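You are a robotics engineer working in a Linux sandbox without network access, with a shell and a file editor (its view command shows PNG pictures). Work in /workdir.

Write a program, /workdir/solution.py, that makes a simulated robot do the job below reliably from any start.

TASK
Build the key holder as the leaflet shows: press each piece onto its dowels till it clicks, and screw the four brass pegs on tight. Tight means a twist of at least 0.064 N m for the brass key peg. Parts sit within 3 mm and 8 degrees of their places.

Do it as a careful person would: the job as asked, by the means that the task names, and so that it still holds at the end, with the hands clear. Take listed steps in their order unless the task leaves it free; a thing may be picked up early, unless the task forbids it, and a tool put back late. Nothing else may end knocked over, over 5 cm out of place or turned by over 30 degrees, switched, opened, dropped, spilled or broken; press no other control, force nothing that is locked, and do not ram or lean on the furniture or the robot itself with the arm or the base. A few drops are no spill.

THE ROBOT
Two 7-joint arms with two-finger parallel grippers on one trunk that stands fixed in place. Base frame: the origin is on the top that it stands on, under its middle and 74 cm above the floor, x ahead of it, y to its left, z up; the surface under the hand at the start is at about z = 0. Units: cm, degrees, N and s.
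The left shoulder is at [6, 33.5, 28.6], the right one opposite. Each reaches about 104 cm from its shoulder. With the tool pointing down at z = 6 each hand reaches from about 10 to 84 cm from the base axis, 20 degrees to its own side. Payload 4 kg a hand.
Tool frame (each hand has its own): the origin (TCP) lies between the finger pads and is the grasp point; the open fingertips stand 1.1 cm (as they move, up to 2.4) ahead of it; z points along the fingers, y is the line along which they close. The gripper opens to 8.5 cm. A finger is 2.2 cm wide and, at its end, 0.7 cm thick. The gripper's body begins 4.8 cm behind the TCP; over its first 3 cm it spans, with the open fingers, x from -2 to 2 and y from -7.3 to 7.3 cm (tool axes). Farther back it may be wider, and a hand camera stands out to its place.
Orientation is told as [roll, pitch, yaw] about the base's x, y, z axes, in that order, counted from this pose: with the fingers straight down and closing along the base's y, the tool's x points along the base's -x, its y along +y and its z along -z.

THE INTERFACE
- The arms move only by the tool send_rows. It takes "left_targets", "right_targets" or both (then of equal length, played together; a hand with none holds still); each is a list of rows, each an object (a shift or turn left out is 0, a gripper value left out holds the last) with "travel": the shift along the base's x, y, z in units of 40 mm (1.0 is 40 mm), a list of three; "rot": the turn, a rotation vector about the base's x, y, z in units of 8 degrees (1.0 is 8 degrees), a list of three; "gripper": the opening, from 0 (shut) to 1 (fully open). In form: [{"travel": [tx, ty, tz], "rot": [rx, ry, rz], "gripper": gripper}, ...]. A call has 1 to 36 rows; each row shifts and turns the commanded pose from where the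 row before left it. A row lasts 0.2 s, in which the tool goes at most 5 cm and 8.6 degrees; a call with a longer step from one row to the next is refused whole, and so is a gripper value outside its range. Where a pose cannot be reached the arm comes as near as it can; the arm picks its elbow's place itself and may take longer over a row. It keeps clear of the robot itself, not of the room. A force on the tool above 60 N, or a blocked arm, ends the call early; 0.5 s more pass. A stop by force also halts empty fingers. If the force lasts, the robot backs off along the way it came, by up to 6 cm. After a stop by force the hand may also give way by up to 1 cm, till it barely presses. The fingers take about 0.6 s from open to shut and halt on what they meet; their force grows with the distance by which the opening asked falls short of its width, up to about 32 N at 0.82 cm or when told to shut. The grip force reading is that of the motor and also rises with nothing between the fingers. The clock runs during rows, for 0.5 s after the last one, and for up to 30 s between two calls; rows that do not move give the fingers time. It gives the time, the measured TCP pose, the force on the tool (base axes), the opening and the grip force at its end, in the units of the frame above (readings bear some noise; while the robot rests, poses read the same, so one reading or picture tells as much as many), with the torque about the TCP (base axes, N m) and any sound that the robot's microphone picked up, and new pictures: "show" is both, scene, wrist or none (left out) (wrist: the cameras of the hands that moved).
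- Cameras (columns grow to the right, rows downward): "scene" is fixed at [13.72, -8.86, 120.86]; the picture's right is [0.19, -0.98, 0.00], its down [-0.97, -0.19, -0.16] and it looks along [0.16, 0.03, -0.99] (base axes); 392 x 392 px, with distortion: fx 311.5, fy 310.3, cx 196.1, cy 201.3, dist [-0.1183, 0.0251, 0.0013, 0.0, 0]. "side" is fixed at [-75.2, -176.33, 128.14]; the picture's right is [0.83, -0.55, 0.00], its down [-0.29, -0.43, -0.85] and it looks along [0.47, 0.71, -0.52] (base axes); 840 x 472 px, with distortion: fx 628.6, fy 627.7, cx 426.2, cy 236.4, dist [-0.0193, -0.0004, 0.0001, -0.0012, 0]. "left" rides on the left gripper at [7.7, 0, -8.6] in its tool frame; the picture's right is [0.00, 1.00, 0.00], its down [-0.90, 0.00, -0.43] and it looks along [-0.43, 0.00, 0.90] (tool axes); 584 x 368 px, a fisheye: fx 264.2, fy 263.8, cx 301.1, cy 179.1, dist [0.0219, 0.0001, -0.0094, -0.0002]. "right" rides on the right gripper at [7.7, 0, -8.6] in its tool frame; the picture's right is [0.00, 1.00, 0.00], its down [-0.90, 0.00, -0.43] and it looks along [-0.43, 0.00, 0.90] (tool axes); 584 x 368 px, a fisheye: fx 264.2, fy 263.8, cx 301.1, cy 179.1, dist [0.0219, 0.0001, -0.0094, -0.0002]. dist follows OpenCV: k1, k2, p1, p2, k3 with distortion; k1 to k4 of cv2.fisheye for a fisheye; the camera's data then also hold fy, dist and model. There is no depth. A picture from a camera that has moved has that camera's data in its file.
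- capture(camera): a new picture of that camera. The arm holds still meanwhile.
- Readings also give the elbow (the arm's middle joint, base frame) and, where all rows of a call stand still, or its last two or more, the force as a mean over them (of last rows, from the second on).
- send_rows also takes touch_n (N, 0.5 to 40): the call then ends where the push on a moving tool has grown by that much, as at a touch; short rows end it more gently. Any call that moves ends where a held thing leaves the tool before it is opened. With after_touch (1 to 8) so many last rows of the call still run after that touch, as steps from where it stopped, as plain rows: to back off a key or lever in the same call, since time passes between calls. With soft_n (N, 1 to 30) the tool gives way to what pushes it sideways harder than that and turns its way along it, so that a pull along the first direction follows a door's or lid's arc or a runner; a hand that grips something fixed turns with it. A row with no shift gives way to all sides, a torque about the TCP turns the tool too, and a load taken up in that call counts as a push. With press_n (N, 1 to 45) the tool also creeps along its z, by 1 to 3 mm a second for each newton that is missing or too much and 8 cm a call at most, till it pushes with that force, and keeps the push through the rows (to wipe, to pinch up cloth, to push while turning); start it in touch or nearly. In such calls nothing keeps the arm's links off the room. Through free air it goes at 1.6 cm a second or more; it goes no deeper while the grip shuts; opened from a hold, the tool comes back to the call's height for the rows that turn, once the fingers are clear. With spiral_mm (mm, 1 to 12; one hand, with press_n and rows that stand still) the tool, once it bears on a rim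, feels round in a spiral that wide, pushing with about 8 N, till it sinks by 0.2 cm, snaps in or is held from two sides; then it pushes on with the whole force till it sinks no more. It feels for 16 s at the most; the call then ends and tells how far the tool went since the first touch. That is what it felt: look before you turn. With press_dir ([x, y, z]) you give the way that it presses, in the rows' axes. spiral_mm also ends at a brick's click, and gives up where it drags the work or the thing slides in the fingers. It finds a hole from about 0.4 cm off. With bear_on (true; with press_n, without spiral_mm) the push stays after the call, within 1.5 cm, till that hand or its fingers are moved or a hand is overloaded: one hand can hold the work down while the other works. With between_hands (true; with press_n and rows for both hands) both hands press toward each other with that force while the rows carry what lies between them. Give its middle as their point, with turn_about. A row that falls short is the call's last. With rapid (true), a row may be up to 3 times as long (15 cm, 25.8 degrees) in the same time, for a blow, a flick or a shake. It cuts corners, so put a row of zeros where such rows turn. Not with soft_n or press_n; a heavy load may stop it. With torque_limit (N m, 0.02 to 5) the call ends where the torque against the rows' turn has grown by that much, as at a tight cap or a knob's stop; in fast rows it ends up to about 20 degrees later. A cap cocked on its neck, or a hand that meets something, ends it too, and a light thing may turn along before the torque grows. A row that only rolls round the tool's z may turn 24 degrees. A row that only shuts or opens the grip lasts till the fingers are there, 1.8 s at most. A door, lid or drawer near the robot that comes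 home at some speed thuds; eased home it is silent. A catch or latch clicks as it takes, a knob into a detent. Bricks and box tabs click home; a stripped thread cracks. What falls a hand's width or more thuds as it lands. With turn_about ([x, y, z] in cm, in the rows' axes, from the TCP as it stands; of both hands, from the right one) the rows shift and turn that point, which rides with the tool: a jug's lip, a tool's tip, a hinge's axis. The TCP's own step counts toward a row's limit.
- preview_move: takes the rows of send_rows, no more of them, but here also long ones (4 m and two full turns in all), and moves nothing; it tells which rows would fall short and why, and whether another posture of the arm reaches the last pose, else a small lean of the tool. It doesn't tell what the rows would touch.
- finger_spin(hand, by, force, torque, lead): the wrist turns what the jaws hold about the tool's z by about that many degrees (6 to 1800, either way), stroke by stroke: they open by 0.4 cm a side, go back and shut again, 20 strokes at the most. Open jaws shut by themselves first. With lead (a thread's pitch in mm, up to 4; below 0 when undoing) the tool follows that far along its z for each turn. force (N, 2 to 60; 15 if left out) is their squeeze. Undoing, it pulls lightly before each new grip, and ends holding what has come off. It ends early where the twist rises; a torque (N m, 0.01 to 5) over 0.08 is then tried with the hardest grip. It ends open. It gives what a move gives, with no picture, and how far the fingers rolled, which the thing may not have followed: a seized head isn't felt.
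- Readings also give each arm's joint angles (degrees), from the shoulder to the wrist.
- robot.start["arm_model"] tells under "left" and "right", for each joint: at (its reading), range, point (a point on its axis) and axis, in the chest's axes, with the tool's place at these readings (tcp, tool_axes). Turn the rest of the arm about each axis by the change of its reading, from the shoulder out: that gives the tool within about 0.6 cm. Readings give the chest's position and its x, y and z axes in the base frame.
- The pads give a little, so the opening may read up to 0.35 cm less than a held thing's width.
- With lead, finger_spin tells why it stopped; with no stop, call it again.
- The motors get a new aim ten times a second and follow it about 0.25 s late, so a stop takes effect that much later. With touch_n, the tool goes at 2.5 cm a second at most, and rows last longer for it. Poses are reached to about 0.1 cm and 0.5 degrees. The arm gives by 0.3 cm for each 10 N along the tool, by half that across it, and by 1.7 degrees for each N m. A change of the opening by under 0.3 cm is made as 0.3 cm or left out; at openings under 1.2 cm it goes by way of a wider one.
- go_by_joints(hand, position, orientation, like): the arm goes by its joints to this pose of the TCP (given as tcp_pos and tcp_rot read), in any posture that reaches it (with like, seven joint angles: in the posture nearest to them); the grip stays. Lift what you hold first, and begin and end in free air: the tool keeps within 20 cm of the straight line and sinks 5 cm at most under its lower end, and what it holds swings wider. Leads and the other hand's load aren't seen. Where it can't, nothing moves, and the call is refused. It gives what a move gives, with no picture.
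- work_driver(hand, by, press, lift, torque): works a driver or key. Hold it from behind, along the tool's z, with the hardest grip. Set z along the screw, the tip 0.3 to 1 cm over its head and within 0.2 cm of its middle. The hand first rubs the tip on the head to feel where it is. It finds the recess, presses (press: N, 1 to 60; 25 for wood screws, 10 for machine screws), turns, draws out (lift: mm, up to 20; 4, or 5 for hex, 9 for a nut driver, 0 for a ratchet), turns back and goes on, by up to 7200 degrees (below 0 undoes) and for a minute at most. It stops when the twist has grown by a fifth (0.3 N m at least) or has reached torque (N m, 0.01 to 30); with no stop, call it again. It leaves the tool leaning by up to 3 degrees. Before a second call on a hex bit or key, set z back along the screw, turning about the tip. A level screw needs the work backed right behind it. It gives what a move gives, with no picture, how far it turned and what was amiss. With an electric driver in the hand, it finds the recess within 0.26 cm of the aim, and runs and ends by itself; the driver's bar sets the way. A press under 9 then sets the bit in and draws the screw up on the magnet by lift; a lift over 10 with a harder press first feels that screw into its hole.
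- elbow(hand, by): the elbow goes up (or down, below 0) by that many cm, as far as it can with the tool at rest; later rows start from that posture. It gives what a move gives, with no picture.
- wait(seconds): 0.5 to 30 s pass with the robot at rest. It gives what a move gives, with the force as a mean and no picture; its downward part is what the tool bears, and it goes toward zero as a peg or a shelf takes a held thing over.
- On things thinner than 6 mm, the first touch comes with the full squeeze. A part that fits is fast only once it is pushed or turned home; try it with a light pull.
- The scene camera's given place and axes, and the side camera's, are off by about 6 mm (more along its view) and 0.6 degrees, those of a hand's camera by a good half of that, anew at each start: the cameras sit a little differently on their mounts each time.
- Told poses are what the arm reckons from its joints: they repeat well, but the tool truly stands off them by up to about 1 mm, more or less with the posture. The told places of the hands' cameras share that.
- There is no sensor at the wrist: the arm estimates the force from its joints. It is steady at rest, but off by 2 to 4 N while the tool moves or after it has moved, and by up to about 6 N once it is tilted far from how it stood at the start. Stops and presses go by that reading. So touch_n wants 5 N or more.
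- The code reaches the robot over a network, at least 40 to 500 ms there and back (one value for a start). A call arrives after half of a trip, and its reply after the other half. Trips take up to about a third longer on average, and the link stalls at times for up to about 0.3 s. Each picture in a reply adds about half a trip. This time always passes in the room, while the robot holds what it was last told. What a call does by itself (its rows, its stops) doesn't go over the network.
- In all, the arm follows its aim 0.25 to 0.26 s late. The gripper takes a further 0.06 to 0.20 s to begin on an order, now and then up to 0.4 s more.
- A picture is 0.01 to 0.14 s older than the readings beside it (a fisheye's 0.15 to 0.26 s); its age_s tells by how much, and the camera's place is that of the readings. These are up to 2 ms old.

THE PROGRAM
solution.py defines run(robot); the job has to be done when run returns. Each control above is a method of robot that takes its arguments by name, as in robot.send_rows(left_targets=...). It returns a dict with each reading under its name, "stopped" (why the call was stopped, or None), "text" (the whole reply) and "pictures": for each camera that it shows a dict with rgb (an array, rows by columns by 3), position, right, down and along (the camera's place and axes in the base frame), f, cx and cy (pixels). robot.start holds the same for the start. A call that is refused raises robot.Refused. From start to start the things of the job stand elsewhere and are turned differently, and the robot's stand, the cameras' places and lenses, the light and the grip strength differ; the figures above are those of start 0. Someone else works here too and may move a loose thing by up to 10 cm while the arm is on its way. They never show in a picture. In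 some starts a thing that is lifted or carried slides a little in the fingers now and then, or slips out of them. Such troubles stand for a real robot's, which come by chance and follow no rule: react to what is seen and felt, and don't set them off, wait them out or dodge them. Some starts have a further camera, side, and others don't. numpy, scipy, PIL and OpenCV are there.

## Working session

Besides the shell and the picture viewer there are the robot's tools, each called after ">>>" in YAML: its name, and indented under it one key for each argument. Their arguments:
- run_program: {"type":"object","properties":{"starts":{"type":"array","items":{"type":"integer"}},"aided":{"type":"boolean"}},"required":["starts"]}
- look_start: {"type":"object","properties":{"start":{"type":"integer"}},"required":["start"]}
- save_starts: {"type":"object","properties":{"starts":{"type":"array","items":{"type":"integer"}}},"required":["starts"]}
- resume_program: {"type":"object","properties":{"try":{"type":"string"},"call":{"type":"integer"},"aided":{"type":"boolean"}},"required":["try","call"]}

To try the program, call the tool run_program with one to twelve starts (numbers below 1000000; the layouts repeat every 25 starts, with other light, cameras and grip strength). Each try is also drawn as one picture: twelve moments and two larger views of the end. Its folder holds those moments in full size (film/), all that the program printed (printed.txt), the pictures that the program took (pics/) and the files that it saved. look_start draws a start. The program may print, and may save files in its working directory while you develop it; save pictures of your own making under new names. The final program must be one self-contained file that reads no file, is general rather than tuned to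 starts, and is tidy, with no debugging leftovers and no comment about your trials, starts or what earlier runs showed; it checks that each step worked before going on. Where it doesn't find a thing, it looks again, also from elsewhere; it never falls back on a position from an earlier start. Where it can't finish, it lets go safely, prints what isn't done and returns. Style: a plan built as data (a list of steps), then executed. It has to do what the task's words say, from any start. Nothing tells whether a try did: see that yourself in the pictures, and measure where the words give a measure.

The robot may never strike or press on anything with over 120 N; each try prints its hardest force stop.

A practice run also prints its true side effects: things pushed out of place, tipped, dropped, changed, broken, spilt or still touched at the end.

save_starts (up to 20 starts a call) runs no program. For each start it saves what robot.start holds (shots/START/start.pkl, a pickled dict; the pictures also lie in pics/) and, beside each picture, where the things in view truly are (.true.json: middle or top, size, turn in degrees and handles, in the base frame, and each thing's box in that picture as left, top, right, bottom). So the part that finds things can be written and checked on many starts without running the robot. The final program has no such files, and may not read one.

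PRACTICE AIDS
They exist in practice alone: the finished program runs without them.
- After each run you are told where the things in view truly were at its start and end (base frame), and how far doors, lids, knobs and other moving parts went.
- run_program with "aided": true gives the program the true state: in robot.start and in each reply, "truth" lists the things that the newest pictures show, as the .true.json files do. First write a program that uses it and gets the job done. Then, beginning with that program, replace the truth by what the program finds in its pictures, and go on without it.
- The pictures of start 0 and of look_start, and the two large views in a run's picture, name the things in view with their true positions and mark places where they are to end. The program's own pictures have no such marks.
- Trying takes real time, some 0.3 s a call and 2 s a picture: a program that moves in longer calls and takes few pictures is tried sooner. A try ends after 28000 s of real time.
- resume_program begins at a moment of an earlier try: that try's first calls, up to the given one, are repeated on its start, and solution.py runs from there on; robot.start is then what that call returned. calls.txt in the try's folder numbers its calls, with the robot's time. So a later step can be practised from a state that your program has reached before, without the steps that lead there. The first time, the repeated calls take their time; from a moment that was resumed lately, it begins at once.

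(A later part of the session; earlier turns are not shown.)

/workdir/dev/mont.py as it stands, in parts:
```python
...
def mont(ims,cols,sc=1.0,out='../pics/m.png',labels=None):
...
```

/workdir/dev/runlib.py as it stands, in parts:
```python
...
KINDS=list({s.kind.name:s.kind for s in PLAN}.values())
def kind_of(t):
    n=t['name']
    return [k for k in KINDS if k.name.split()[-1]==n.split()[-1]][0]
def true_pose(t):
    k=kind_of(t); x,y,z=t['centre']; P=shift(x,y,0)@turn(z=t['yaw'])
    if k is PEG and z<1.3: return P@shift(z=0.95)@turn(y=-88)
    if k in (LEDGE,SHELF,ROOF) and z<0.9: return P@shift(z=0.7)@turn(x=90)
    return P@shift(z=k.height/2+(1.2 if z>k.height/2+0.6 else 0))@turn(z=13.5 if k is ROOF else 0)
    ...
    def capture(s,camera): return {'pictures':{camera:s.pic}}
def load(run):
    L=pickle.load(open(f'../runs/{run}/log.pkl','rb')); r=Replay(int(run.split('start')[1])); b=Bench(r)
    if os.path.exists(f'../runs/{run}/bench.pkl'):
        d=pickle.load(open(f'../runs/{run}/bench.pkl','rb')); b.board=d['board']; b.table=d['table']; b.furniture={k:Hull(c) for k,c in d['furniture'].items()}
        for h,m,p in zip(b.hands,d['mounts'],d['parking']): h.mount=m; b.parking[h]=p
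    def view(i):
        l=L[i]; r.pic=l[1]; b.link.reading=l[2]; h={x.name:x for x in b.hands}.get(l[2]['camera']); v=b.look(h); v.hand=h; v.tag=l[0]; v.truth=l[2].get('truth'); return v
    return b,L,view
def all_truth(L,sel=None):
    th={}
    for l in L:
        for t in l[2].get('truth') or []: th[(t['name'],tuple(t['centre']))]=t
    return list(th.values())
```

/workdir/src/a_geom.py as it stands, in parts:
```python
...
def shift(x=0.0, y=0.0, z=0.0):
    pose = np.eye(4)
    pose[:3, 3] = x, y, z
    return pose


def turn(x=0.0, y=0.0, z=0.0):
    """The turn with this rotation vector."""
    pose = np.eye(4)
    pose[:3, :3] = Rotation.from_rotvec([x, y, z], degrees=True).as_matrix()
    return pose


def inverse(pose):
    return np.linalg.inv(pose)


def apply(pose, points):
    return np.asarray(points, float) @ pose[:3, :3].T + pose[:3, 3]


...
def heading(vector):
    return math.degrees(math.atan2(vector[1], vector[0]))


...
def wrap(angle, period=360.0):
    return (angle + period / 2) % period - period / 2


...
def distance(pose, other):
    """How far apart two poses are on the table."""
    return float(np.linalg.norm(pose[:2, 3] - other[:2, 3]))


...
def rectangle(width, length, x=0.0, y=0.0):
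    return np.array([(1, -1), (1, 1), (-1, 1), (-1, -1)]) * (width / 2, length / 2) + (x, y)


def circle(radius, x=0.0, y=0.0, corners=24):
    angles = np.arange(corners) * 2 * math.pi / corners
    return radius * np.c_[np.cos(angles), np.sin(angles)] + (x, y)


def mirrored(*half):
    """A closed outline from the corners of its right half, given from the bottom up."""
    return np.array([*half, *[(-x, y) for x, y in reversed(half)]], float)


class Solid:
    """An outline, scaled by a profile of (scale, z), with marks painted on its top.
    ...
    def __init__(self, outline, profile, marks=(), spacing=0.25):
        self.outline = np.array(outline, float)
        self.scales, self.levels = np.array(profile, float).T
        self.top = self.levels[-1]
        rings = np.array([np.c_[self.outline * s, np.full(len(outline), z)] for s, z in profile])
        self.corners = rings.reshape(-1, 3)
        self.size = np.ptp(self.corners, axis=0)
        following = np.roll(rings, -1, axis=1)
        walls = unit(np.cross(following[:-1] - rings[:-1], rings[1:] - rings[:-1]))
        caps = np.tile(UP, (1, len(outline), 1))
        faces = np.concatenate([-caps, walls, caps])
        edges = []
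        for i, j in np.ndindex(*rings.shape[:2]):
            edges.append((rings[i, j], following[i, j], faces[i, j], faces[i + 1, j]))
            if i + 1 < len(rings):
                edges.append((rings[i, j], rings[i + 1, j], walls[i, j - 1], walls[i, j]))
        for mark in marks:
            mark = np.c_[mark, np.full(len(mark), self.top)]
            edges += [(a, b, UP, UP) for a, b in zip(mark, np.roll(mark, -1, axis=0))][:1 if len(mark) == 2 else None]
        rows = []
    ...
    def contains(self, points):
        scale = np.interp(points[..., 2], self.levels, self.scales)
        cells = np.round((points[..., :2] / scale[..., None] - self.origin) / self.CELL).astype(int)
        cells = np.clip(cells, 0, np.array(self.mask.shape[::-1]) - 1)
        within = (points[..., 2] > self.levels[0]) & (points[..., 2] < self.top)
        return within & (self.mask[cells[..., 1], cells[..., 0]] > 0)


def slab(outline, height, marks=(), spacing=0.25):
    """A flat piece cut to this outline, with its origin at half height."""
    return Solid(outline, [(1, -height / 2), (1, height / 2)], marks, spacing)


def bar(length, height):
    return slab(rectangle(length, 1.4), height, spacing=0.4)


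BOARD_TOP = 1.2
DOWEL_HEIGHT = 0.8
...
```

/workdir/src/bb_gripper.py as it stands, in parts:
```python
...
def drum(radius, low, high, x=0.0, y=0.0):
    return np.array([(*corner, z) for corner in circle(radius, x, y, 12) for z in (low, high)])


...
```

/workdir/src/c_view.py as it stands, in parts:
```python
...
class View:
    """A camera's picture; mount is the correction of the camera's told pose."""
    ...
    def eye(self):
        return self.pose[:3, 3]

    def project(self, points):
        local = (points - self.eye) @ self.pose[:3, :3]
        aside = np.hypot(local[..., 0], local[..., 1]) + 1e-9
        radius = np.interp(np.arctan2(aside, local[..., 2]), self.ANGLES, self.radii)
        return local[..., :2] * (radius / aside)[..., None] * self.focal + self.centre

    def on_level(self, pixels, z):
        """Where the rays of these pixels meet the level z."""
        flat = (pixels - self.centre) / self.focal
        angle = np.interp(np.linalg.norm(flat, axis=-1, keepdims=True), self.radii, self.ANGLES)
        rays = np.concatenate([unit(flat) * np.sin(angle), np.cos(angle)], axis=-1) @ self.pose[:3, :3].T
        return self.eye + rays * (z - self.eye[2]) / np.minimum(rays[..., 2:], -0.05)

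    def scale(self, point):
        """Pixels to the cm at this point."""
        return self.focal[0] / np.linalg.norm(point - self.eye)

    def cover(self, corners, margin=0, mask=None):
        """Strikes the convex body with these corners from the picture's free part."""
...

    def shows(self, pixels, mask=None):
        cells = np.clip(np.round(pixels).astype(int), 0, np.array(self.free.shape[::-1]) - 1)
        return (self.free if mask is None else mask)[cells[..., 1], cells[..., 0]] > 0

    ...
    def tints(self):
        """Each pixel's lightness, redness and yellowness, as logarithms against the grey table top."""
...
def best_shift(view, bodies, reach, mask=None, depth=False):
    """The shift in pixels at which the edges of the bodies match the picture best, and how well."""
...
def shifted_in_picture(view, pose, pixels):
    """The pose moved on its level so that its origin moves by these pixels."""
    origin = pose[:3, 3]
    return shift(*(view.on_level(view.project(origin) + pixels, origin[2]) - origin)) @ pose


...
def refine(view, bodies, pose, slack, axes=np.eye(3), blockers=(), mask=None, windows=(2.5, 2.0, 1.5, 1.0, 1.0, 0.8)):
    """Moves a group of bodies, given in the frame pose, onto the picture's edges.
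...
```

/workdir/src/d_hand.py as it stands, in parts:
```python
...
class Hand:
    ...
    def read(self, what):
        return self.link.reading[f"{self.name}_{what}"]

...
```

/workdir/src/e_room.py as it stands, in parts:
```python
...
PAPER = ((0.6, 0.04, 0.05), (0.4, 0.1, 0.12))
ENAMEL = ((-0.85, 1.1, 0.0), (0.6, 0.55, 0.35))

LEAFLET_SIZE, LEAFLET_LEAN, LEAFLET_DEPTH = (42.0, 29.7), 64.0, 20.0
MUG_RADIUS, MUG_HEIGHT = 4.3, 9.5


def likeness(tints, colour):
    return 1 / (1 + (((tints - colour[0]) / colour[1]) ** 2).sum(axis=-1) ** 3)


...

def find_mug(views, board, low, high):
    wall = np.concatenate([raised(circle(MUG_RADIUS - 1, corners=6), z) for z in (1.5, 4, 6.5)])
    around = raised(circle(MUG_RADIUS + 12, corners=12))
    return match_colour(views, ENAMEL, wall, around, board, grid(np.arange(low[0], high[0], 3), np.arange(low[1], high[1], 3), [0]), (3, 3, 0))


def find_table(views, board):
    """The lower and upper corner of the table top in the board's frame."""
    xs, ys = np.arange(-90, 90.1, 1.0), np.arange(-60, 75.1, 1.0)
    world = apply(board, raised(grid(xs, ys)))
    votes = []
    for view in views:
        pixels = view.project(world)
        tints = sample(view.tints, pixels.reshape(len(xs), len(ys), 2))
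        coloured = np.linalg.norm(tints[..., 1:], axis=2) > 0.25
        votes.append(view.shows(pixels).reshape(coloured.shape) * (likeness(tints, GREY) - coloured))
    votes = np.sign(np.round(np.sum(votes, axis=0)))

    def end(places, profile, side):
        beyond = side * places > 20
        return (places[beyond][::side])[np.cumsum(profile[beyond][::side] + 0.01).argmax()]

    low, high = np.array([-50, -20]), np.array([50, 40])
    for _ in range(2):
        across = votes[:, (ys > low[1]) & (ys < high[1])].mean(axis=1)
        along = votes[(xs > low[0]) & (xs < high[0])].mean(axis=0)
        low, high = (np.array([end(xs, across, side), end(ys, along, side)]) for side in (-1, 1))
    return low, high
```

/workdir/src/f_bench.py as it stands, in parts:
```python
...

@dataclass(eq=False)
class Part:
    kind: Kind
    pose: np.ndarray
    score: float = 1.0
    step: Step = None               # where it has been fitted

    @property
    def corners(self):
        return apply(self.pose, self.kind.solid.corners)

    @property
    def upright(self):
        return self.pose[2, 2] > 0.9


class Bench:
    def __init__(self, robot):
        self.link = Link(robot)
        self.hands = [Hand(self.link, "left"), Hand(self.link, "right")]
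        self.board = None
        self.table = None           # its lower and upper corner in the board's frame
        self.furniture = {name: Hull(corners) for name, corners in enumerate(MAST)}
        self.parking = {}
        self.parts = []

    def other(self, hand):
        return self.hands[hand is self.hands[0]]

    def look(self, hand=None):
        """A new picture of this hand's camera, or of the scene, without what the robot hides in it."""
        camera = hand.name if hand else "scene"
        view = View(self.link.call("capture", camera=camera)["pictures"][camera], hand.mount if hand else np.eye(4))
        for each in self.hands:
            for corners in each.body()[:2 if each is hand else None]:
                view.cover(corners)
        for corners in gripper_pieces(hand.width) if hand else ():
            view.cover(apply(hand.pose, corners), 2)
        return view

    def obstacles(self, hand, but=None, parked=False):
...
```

View /workdir/pics/m.png

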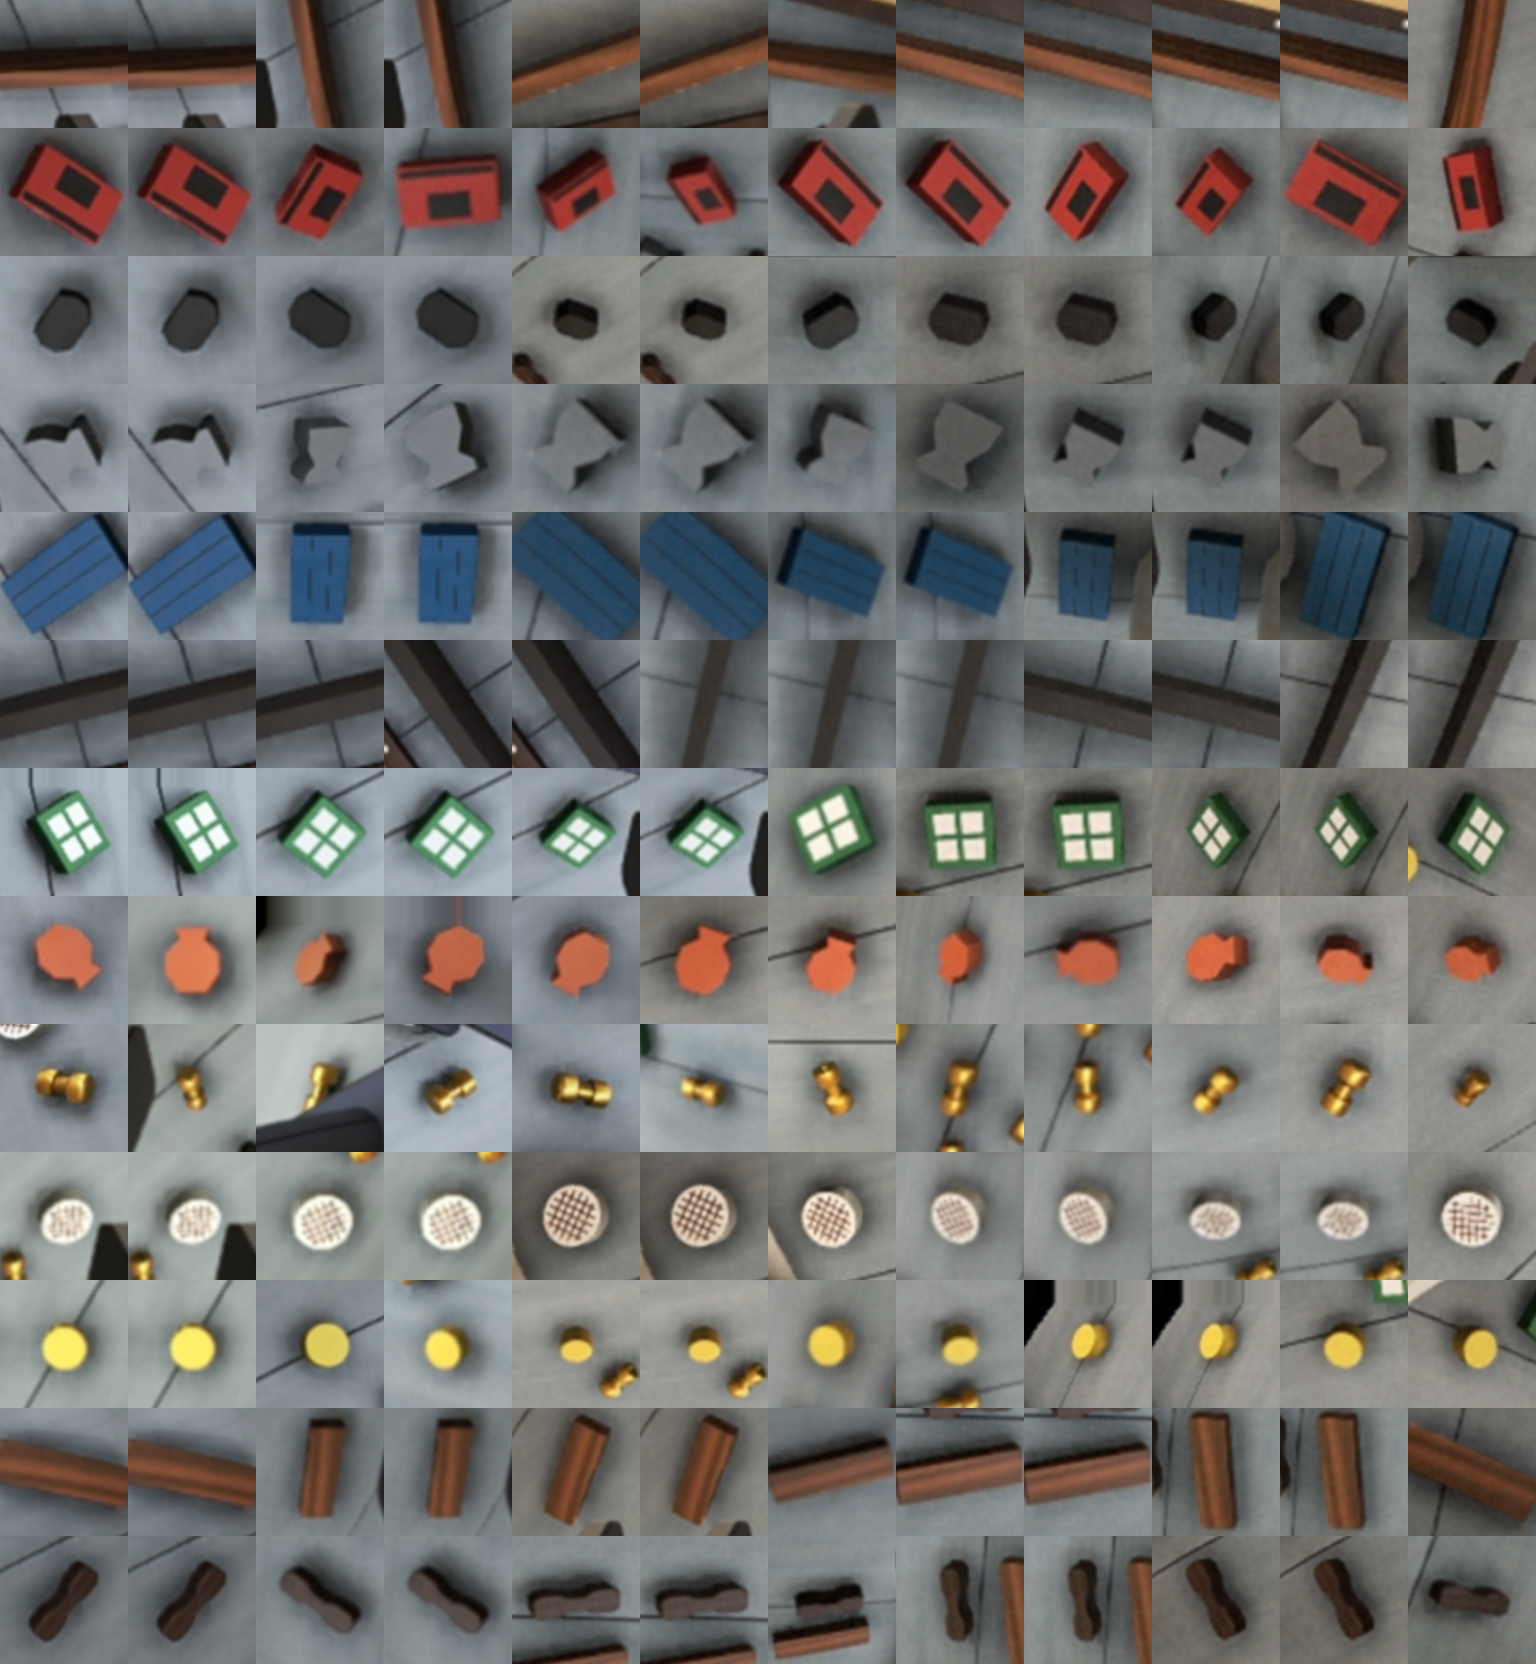

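```bash
cd /workdir; python - <<'EOF'
s=open('src/b_kit.py').read()
a=s.index('@dataclass(eq=False)\nclass Kind'); b=s.index('@dataclass(eq=False)\nclass Step')
s=s[:a]+'''@dataclass(eq=False)
class Kind:
    name: str
    solid: Solid
    tint: tuple                     # its mean colour, as in View.tints
    period: float                   # it looks the same after a turn of so many degrees
    holes: list
    holds: list                     # where it is gripped: x, y, and the turn of the fingers' line from y
    lying: np.ndarray = None        # its pose on the table when it lies on its side

    @property
    def height(self):
        return self.solid.size[2]

    @property
    def rests(self):
        """The poses in which it can be on the table, each with its period."""
        standing = (shift(z=self.height / 2), self.period)
        return [standing] if self.lying is None else [standing, (self.lying, self.period or 360)]


def pair(x, y):
    return [(-x, -y), (x, y)]


def bar(name, length, height, tint, hole):
    return Kind(name, slab(rectangle(length, 1.4), height, spacing=0.4), tint, 180, pair(hole, 0), [(0, 0, 0)],
                shift(z=0.7) @ turn(x=90))


ALL_ROUND = [(0, 0, angle) for angle in range(0, 180, 15)]
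PANES = [rectangle(1.35, 1.35, *middle) for middle in rectangle(1.72, 1.72)]
MESH = [np.array([(at, -reach), (at, reach)])[:, ::way] for way in (1, -1)
        for at, reach in ((-1, 1.25), (-0.5, 1.5), (0, 1.6), (0.5, 1.5), (1, 1.25))]
OVEN = [rectangle(2.65, 1.75, 0, -0.65), rectangle(5.7, 0.5, 0, 1.5)]

WINDOW = Kind("window", slab(rectangle(4.2, 4.2), 1.6, PANES), (-0.3, -0.2, 0.23), 90, pair(1.1, 0), [(0, 0, 0), (0, 0, 90)])
DOOR = Kind("door", slab(rectangle(4.2, 8.4), 1.6), (-0.7, -0.4, -0.26), 180, pair(0, 2.6), [(0, 0, 90)])
SIEVE = Kind("sieve", slab(circle(1.9, corners=36), 1.6), (0.1, 0.09, 0.07), 90, [(0, 0)], ALL_ROUND)
PESTLE = Kind("pestle", slab(mirrored((0.5, -2.9), (0.8, -2.5), (0.8, -1.2), (0.5, -0.5), (0.5, 0.5), (0.8, 1.2), (0.8, 2.5), (0.5, 2.9)), 1.8),
              (-1.0, 0.21, 0.1), 180, pair(0, 1.8), [(0, 0, 90)])
POT = Kind("pot", slab(mirrored((1.1, -1.3), (1.8, -0.6), (1.9, 0.2), (1.4, 1.3)), 2.0),
           (-1.1, 0.07, 0.03), 360, pair(0.8, 0), [(0, 0, 0)])
MORTAR = Kind("mortar", slab(mirrored((1.7, -2.2), (1.7, -1.5), (1.0, -0.7), (1.83, 0.6), (1.9, 2.2)), 2.2),
              (-0.35, 0.03, 0.0), 360, pair(0, 1.5), [(0, 1.2, 90)])
STOVE = Kind("stove", slab(rectangle(6.0, 3.8), 2.2, OVEN), (-0.75, 0.76, 0.1), 360, pair(1.8, 0), [(0, 0, 90)])
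JAR = Kind("water jar", slab(mirrored((0.85, -1.9), (1.5, -0.8), (1.5, 0.4), (0.7, 1.2), (0.9, 1.9)), 2.0),
           (-0.4, 0.58, 0.3), 360, pair(0, 0.7), [(0, -0.2, 90)])
CHEESE = Kind("cheese", slab(circle(1.3), 1.8), (-0.15, 0.16, 0.74), 0, [(0, 0)], ALL_ROUND)
ROOF = bar("roof", 26.6, 4.0, (-1.05, 0.1, 0.07), 10)
LEDGE = bar("ledge", 24.0, 3.2, (-0.8, 0.4, 0.28), 9)
SHELF = bar("shelf", 8.8, 2.6, (-0.7, 0.4, 0.28), 2.8)
PEG = Kind("brass peg", Solid(circle(1), [(0.9, -1.7), (0.9, -0.7), (0.5, -0.68), (0.5, 0.3), (1.0, 0.7), (0.95, 1.45), (0.55, 1.7)]),
           (-0.5, 0.25, 0.61), 0, [(0, 0)], ALL_ROUND, shift(z=0.95) @ turn(y=-88))
MUG = Kind("mug", slab(circle(4.1), 9.0, spacing=0.6), (-0.7, 0.6, 0.08), 0, [], [])


'''+s[b:]
open('src/b_kit.py','w').write(s)
s=open('src/a_geom.py').read()
a=s.index('def bar(length, height):'); b=s.index('BOARD_TOP = 1.2')
s=s[:a]+s[b:]
open('src/a_geom.py','w').write(s)
s=open('src/e_room.py').read()
a=s.index('def find_mug'); b=s.index('def find_table')
s=s[:a]+s[b:]
s=s.replace("ENAMEL = ((-0.85, 1.1, 0.0), (0.6, 0.55, 0.35))\n","").replace("MUG_RADIUS, MUG_HEIGHT = 4.3, 9.5\n","")
open('src/e_room.py','w').write(s)
s=open('src/f_bench.py').read()
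a=s.index('@dataclass(eq=False)\nclass Part'); b=s.index('class Bench')
s=s[:a]+s[b:]
open('src/f_bench.py','w').write(s)
s=open('src/c_view.py').read()
s=s.replace('''    def shows(self, pixels, mask=None):''','''    def silhouette(self, solid, pose):
        """The pixels that a solid in this pose takes up."""
        mask = np.zeros_like(self.free)
        rings = np.round(self.project(apply(pose, solid.skin)) * 8).astype(np.int32)
        for ring in rings:
            cv2.fillPoly(mask, [ring], 1, shift=3)
        for rib in rings.transpose(1, 0, 2):
            cv2.polylines(mask, [rib], False, 1, shift=3)
        return cv2.morphologyEx(mask, cv2.MORPH_CLOSE, np.ones((3, 3))) > 0

    def shows(self, pixels, mask=None):''')
s=s.replace('''        for rib in rings.transpose(1, 0, 2):
            cv2.polylines(mask, [rib], False, 1, shift=3)
        return cv2.morphologyEx(mask, cv2.MORPH_CLOSE, np.ones((3, 3))) > 0
''','''        return mask > 0
''')
open('src/c_view.py','w').write(s)
s=open('src/a_geom.py').read()
s=s.replace('''        self.size = np.ptp(self.corners, axis=0)
''','''        self.size = np.ptp(self.corners, axis=0)
        sides = zip(self.outline, np.roll(self.outline, -1, axis=0))
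        rim = np.concatenate([np.linspace(a, b, math.ceil(math.dist(a, b) / 2), endpoint=False) for a, b in sides])
        self.skin = np.array([np.c_[rim * np.interp(z, self.levels, self.scales), np.full(len(rim), z)]
                              for z in np.linspace(self.levels[0], self.top, 14)])
''')
open('src/a_geom.py','w').write(s)
EOF
cat > src/ee_parts.py <<'EOF'


# ---------------------------------------------------------------------------------------------
# Finding the parts
# ---------------------------------------------------------------------------------------------

SURE = 0.45


@dataclass(eq=False)
class Part:
    kind: Kind
    pose: np.ndarray
    score: float = 1.0
    step: Step = None               # where it has been fitted

    @property
    def corners(self):
        corners = drum(7.5, -4.5, 5.5) if self.kind is MUG else self.kind.solid.corners
        return apply(self.pose, corners)

    @property
    def upright(self):
        return self.pose[2, 2] > 0.9

    def overlaps(self, other):
        return any(b.kind.solid.contains(apply(inverse(b.pose) @ a.pose, 0.7 * a.kind.solid.skin)).any()
                   for a, b in ((self, other), (other, self)))


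def colour_of(kind, slack=1.0):
    spread = 0.07 + 0.25 * math.hypot(*kind.tint[1:])
    return kind.tint, slack * np.array([0.6, spread, spread])


def fit_part(view, kind, poses, reach, mask=None):
    """The best match of a loose part with the picture, within reach (cm) of one of the poses."""
    alone = [(kind.solid, np.eye(4))]
    guesses = []
    for pose in poses:
        pixels, score = best_shift(view, [(kind.solid, pose)], math.ceil(reach * view.scale(pose[:3, 3])), mask)
        guesses.append((score, shifted_in_picture(view, pose, pixels)))
    guesses.sort(key=lambda guess: -guess[0])
    best = Part(kind, poses[0], 0.0)
    for score, pose in guesses[:5]:
        if score > max(0.12, 0.7 * guesses[0][0]):
            fit = refine(view, alone, pose, (0.4, 0.4, 0, 0, 0, 6), mask=mask, windows=(3.5, 2.5, 2.0, 1.5, 1.0, 0.8))
            inside = view.silhouette(kind.solid, fit.pose) & (view.free > 0)
            if inside.any():
                score = fit.support * min(1.0, fit.seen / 0.8) * likeness(view.tints[inside].mean(axis=0), colour_of(kind))
                best = max(best, Part(kind, fit.pose, score), key=lambda part: part.score)
    return best


def detect(view, kinds, mask):
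    """The loose parts of these kinds that the picture shows within the mask."""
    smooth = cv2.GaussianBlur(view.tints, (0, 0), 1.5)
    grain = cv2.cornerMinEigenVal(np.where(mask > 0, view.tints[..., 0], 0).astype(np.float32), 21)
    things = (np.linalg.norm(smooth[..., 1:], axis=2) > 0.1) | (smooth[..., 0] < -0.6) | (grain > 1.2e-4)
    found = []
    for kind in sorted(kinds, key=lambda kind: -kind.solid.size.max()):
        coloured = things & (mask > 0) & (likeness(smooth, colour_of(kind, 1.25)) > 0.5)
        for _ in range(3):
            for part in found:
                coloured &= cv2.dilate(view.silhouette(part.kind.solid, part.pose).astype(np.uint8), np.ones((7, 7))) == 0
            new = [part for patch in patches(coloured) for part in [fit_patch(view, kind, patch)] if part and part.score > SURE]
            found += new
            if not new or kind is not PEG:
                break
    return found


def patches(mask):
    mask = cv2.morphologyEx(mask.astype(np.uint8), cv2.MORPH_OPEN, np.ones((3, 3)))
    count, labels, stats, _ = cv2.connectedComponentsWithStats(cv2.morphologyEx(mask, cv2.MORPH_CLOSE, np.ones((7, 7))))
    return [np.argwhere(labels == label)[:, ::-1].astype(float) for label in range(1, count) if stats[label, 4] > 25]


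def fit_patch(view, kind, pixels):
    """The best match of a part with a patch of its colour, in any way that it can rest."""
    points = view.on_level(pixels, min(kind.height, 3) * 0.7)[:, :2]
    (x, y), sides, angle = cv2.minAreaRect(points.astype(np.float32))
    size = kind.solid.size.max()
    if not 0.45 * size < max(sides) < 1.6 * size + 6:
        return None
    poses = []
    for rest, period in kind.rests:
        if size > 8 and period:
            angles = angle + (0 if sides[0] > sides[1] else 90) + (90 if kind is DOOR else 0) + np.arange(-3, 4) * 40 / size
        else:
            angles = np.arange(0, period or 1, np.clip(650 / (size * view.scale(np.array([x, y, 0]))), 6, 20))
        poses += [shift(x, y) @ turn(z=angle) @ rest for angle in angles]
    return fit_part(view, kind, poses, np.clip(1.2 + abs(max(sides) - size) / 2, 0, 4))
EOF
cd dev; sed -i 's/^def load(run):/def load(run):/' runlib.py; cat >> runlib.py <<'EOF'
def table_mask(b,v):
    for n,h in b.furniture.items(): 
        if n!='board': v.cover(h.corners)
    xy=apply(inverse(b.board),v.on_level(v.pixels,0))[...,:2]
    m=(v.free>0)&((xy>b.table[0]+1)&(xy<b.table[1]-1)).all(axis=2)&(np.linalg.norm(v.on_level(v.pixels,0)-v.eye,axis=2)<52)
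    m=m.astype(np.uint8); v.cover(b.furniture['board'].corners,0,m); return m
EOF
cat > t27.py <<'EOF'
from runlib import *
for run in sorted(glob.glob('../runs/%s*'%sys.argv[1])):
    b,L,view=load(os.path.basename(run)); T=all_truth(L); hits={i:[] for i in range(len(T))}; false=[]; t0=time.time(); n=0
    for i,l in enumerate(L):
        if l[0]!='sweep': continue
        v=view(i); m=table_mask(b,v); n+=1
        F=detect(v,KINDS+[MUG],m)
        for j,t in enumerate(T):
            k=kind_of(t); P=true_pose(t); g=[p for p in F if p.kind is k and distance(p.pose,P)<1.5]
            vis=v.shows(v.project(apply(P,k.solid.corners)),m).mean()
            if g:
                p=g[0]; F.remove(p); per=(k.period or (360 if k is PEG else 1e-9)); ax=2 if k is PEG else 0
                da=wrap(heading(p.pose[:3,ax])-heading(P[:3,ax]),per)
                hits[j].append('%.2f/%.2f/%.0f%s'%(p.score,distance(p.pose,P),da,'' if p.upright==(P[2,2]>.9) else 'REST'))
            elif vis>0.95: hits[j].append('MISS%d'%i)
        false+=['%s@%d(%.0f,%.0f)%.2f'%(p.kind.name,i,*p.pose[:2,3],p.score) for p in F]
    print(run,'%.1f s/view'%((time.time()-t0)/n))
    for j,t in enumerate(T): print('  %-10s'%kind_of(t).name,' '.join(hits[j]))
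    print('  false',false)
EOF
python t27.py 011
```

```text
../runs/011_start10 1.0 s/view
  ledge      0.93/0.20/-0 0.91/0.13/-0 0.94/0.23/0 0.71/1.15/0
  roof       0.98/0.14/-1 0.79/0.04/-1 0.78/0.14/-1 0.99/0.11/-1
  shelf      0.96/0.17/-1 0.97/0.06/-1 0.87/0.30/-2
  stove      0.90/0.18/-1 0.86/0.34/-0 0.90/0.16/-1 0.90/0.28/-1
  pot        MISS9 0.91/0.17/2 0.98/0.12/-1 0.85/0.32/-3
  mortar     MISS9 MISS11 MISS15
  pestle     0.83/0.16/-0 0.87/0.14/-0
  door       0.88/0.04/-2 0.94/0.16/-1 0.51/0.22/-1 0.91/0.18/-0
  window     0.96/0.36/-0 0.93/0.21/0 0.96/0.18/0
  water jar  0.81/0.29/-3 0.80/0.10/0 0.77/0.02/-4 0.72/0.36/-1 0.84/0.19/-1
  cheese     0.70/0.07/-0 0.72/0.12/-0 0.85/0.23/0
  sieve      0.81/0.01/-43 MISS13
  brass peg  0.76/0.26/177 0.73/0.12/-0 0.74/0.07/-1 0.69/0.45/18
  brass peg  0.77/0.20/-13 0.71/0.19/1 0.66/0.11/162 0.71/0.16/2 0.75/0.21/2
  brass peg  0.70/0.19/174
  brass peg  MISS13 0.66/0.42/-175
  false ['mortar@9(61,49)0.54', 'shelf@11(55,40)0.52', 'pot@12(35,-4)0.64', 'pot@13(35,-4)0.52', 'mortar@16(70,77)0.48', 'mortar@16(33,39)0.49', 'pot@18(34,-5)0.55', 'pot@18(27,4)0.51', 'pot@20(17,-56)0.51']
../runs/011_start16 1.0 s/view
  ledge      0.55/1.31/1 0.97/0.04/0 0.95/0.06/0 0.94/0.31/0
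  roof       0.98/0.16/0 0.88/0.18/1
  shelf      0.94/0.12/-0 0.92/0.08/0 0.81/0.20/-0
  stove      0.85/0.12/0 0.85/0.11/0 0.76/0.20/-0 0.84/0.20/-1
  pot        0.82/0.06/5 0.91/0.09/1
  mortar     MISS9 MISS16
  pestle     0.83/0.06/1 0.80/0.31/3
  door       0.88/0.12/-1 0.82/0.26/0 0.72/0.28/0
  window     0.89/0.32/-0 0.59/0.12/1 0.96/0.09/1
  water jar  0.87/0.04/0 0.81/0.06/2
  cheese     0.84/0.13/-0 MISS11
  sieve      0.91/0.04/-4 0.93/0.01/-3
  brass peg  0.66/0.23/178 0.78/0.03/-1
  brass peg  0.50/0.78/-68REST 0.74/0.08/-3
  brass peg  0.75/0.15/-0 0.78/0.07/-178
  brass peg  0.71/0.37/-177 MISS11 0.76/0.16/3 0.66/0.59/-28
  false ['stove@9(71,45)0.56', 'pestle@9(71,53)0.45', 'sieve@9(78,50)0.48', 'shelf@10(22,15)0.68', 'window@10(33,-58)0.89', 'pot@11(47,-23)0.60', 'pot@11(27,-22)0.49', 'brass peg@11(28,-39)0.48', 'sieve@14(16,-11)0.47', 'pot@15(37,-25)0.54', 'pestle@17(74,49)0.48', 'pestle@17(68,50)0.51']
../runs/011_start22 0.9 s/view
  ledge      0.95/0.11/-0 0.95/0.16/-0
  roof       0.97/0.09/0
  shelf      0.85/0.17/-0 0.85/0.26/-0 0.96/0.21/-1 0.79/0.24/-0
  stove      0.85/0.08/-0 0.58/0.23/-0 0.92/0.33/-1 0.87/0.35/-1
  pot        0.66/0.01/-1 0.91/0.18/-2 0.89/0.43/-169
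  mortar     MISS9 MISS11
  pestle     0.76/0.14/0 0.83/0.31/3 0.92/0.28/-0
  door       0.85/0.26/0 0.95/0.12/0
  window     0.95/0.19/-1 0.95/0.06/-0
  water jar  0.88/0.30/-2 0.79/0.22/-3
  cheese     0.76/0.12/-0 0.84/0.14/-0
  sieve      MISS12 MISS13
  brass peg  0.62/0.16/-178 0.67/0.57/-18
  brass peg  0.61/0.23/-9 0.67/0.06/1
  brass peg  0.75/0.18/-3 0.70/0.16/-175
  brass peg  0.58/0.03/3 0.65/0.19/-0 0.79/0.20/2
  false ['shelf@9(23,13)0.69', 'pestle@9(14,10)0.61', 'pot@10(30,-23)0.55', 'pot@10(37,-24)0.55', 'pestle@11(64,49)0.59', 'pestle@11(58,49)0.46', 'pestle@11(57,50)0.58', 'roof@12(29,-24)0.70', 'pot@12(13,-23)0.57', 'window@13(34,-56)0.95', 'window@13(34,-56)0.95', 'pot@13(28,-25)0.50', 'pot@15(23,12)0.54', 'brass peg@17(31,-44)0.45']
../runs/011_start8 0.8 s/view
  ledge      0.89/0.03/-0 0.96/0.22/-1 0.63/0.77/-1REST
  roof       0.98/0.18/-1 0.99/0.05/-1 0.85/0.25/-1
  shelf      0.90/0.35/-0 0.91/0.27/1
  stove      0.87/0.04/0 0.66/0.36/0 0.89/0.30/1
  pot        0.92/0.11/2 0.89/0.39/-1 0.88/0.15/0
  mortar     MISS10 MISS14
  pestle     0.87/0.18/1 0.83/0.21/-0 0.83/0.11/-2
  door       0.58/0.20/0 0.53/0.52/1
  window     0.91/0.04/1 0.95/0.16/1 0.96/0.26/0
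  water jar  0.81/0.27/0 0.89/0.02/1 0.89/0.18/3 0.81/0.20/-1
  cheese     MISS9 MISS11 MISS16 MISS19
  sieve      MISS16
  brass peg  0.73/0.23/2 0.75/0.14/3
  brass peg  0.70/0.37/22 0.69/0.71/-18 0.78/0.16/-1
  brass peg  0.74/0.09/177 0.88/0.24/-1 0.79/0.09/176
  brass peg  0.65/0.25/-13 0.68/0.22/2 0.72/0.24/2
  false ['brass peg@9(57,-39)0.53', 'roof@11(78,-24)0.60', 'brass peg@11(57,-38)0.50', 'shelf@12(32,13)0.56', 'stove@12(68,43)0.48', 'roof@13(34,-29)0.85', 'shelf@14(18,16)0.55', 'pot@14(30,28)0.45', 'brass peg@16(56,-39)0.56', 'pot@17(24,-30)0.58', 'pot@18(24,-28)0.61', 'brass peg@19(57,-38)0.51']
```

```bash
cd /workdir/dev; cat > t28.py <<'EOF'
from runlib import *
ims=[]
for run,i in [('011_start16',9),('011_start22',12),('011_start10',9),('011_start8',16)]:
    b,L,view=load(run); v=view(i); mask=table_mask(b,v)
    smooth = cv2.GaussianBlur(v.tints, (0, 0), 1.5)
    grain = cv2.cornerMinEigenVal(v.tints[..., 0].astype(np.float32), 21)
    im=np.clip(v.image,0,255).astype(np.uint8); im=(im*(0.5+0.5*mask[...,None])).astype(np.uint8)
    g=np.clip((np.log10(grain+1e-9)+6)/3*255,0,255).astype(np.uint8)
    ims+=[im,cv2.applyColorMap(g,cv2.COLORMAP_JET)[...,::-1],np.clip(128+smooth*(128,400,400),0,255).astype(np.uint8)]
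mont(ims,3)
for run in sorted(glob.glob('../runs/011*')):
    b,L,view=load(os.path.basename(run))
    for i,l in enumerate(L):
        if l[2]['camera']=='scene': continue
        v=view(i); P=b.board@shift(-52,43,4.5)
        if np.linalg.norm(P[:3,3]-v.eye)<60 and v.shows(v.project(apply(P,MUG.solid.corners))).mean()>0.5:
            px,sc=best_shift(v,[(MUG.solid,P)],20); f=refine(v,[(MUG.solid,np.eye(4))],shifted_in_picture(v,P,px),(.5,.5,0,0,0,0))
            print(run,i,'d %.0f'%np.linalg.norm(P[:3,3]-v.eye),(inverse(b.board)@f.pose)[:2,3],'%.2f %.2f'%(f.support,f.seen),v.tints[v.silhouette(MUG.solid,f.pose)&(v.free>0)].mean(0))
EOF
python t28.py
```

```text
../runs/011_start16 9 d 42 [-52.605  42.763] 0.49 1.00 [-0.574  0.417  0.091]
../runs/011_start16 14 d 56 [-48.78   43.481] 0.56 1.00 [-0.793  0.534  0.098]
../runs/011_start16 17 d 32 [-51.13   43.747] 0.45 1.00 [-0.414  0.219  0.068]
../runs/011_start22 11 d 32 [-51.67   44.103] 0.47 1.00 [-0.486  0.207  0.068]
../runs/011_start8 12 d 49 [-52.565  44.761] 0.67 0.61 [-0.885  0.792  0.088]
../runs/011_start8 14 d 33 [-52.408  43.474] 0.55 1.00 [-0.448  0.244  0.062]
```

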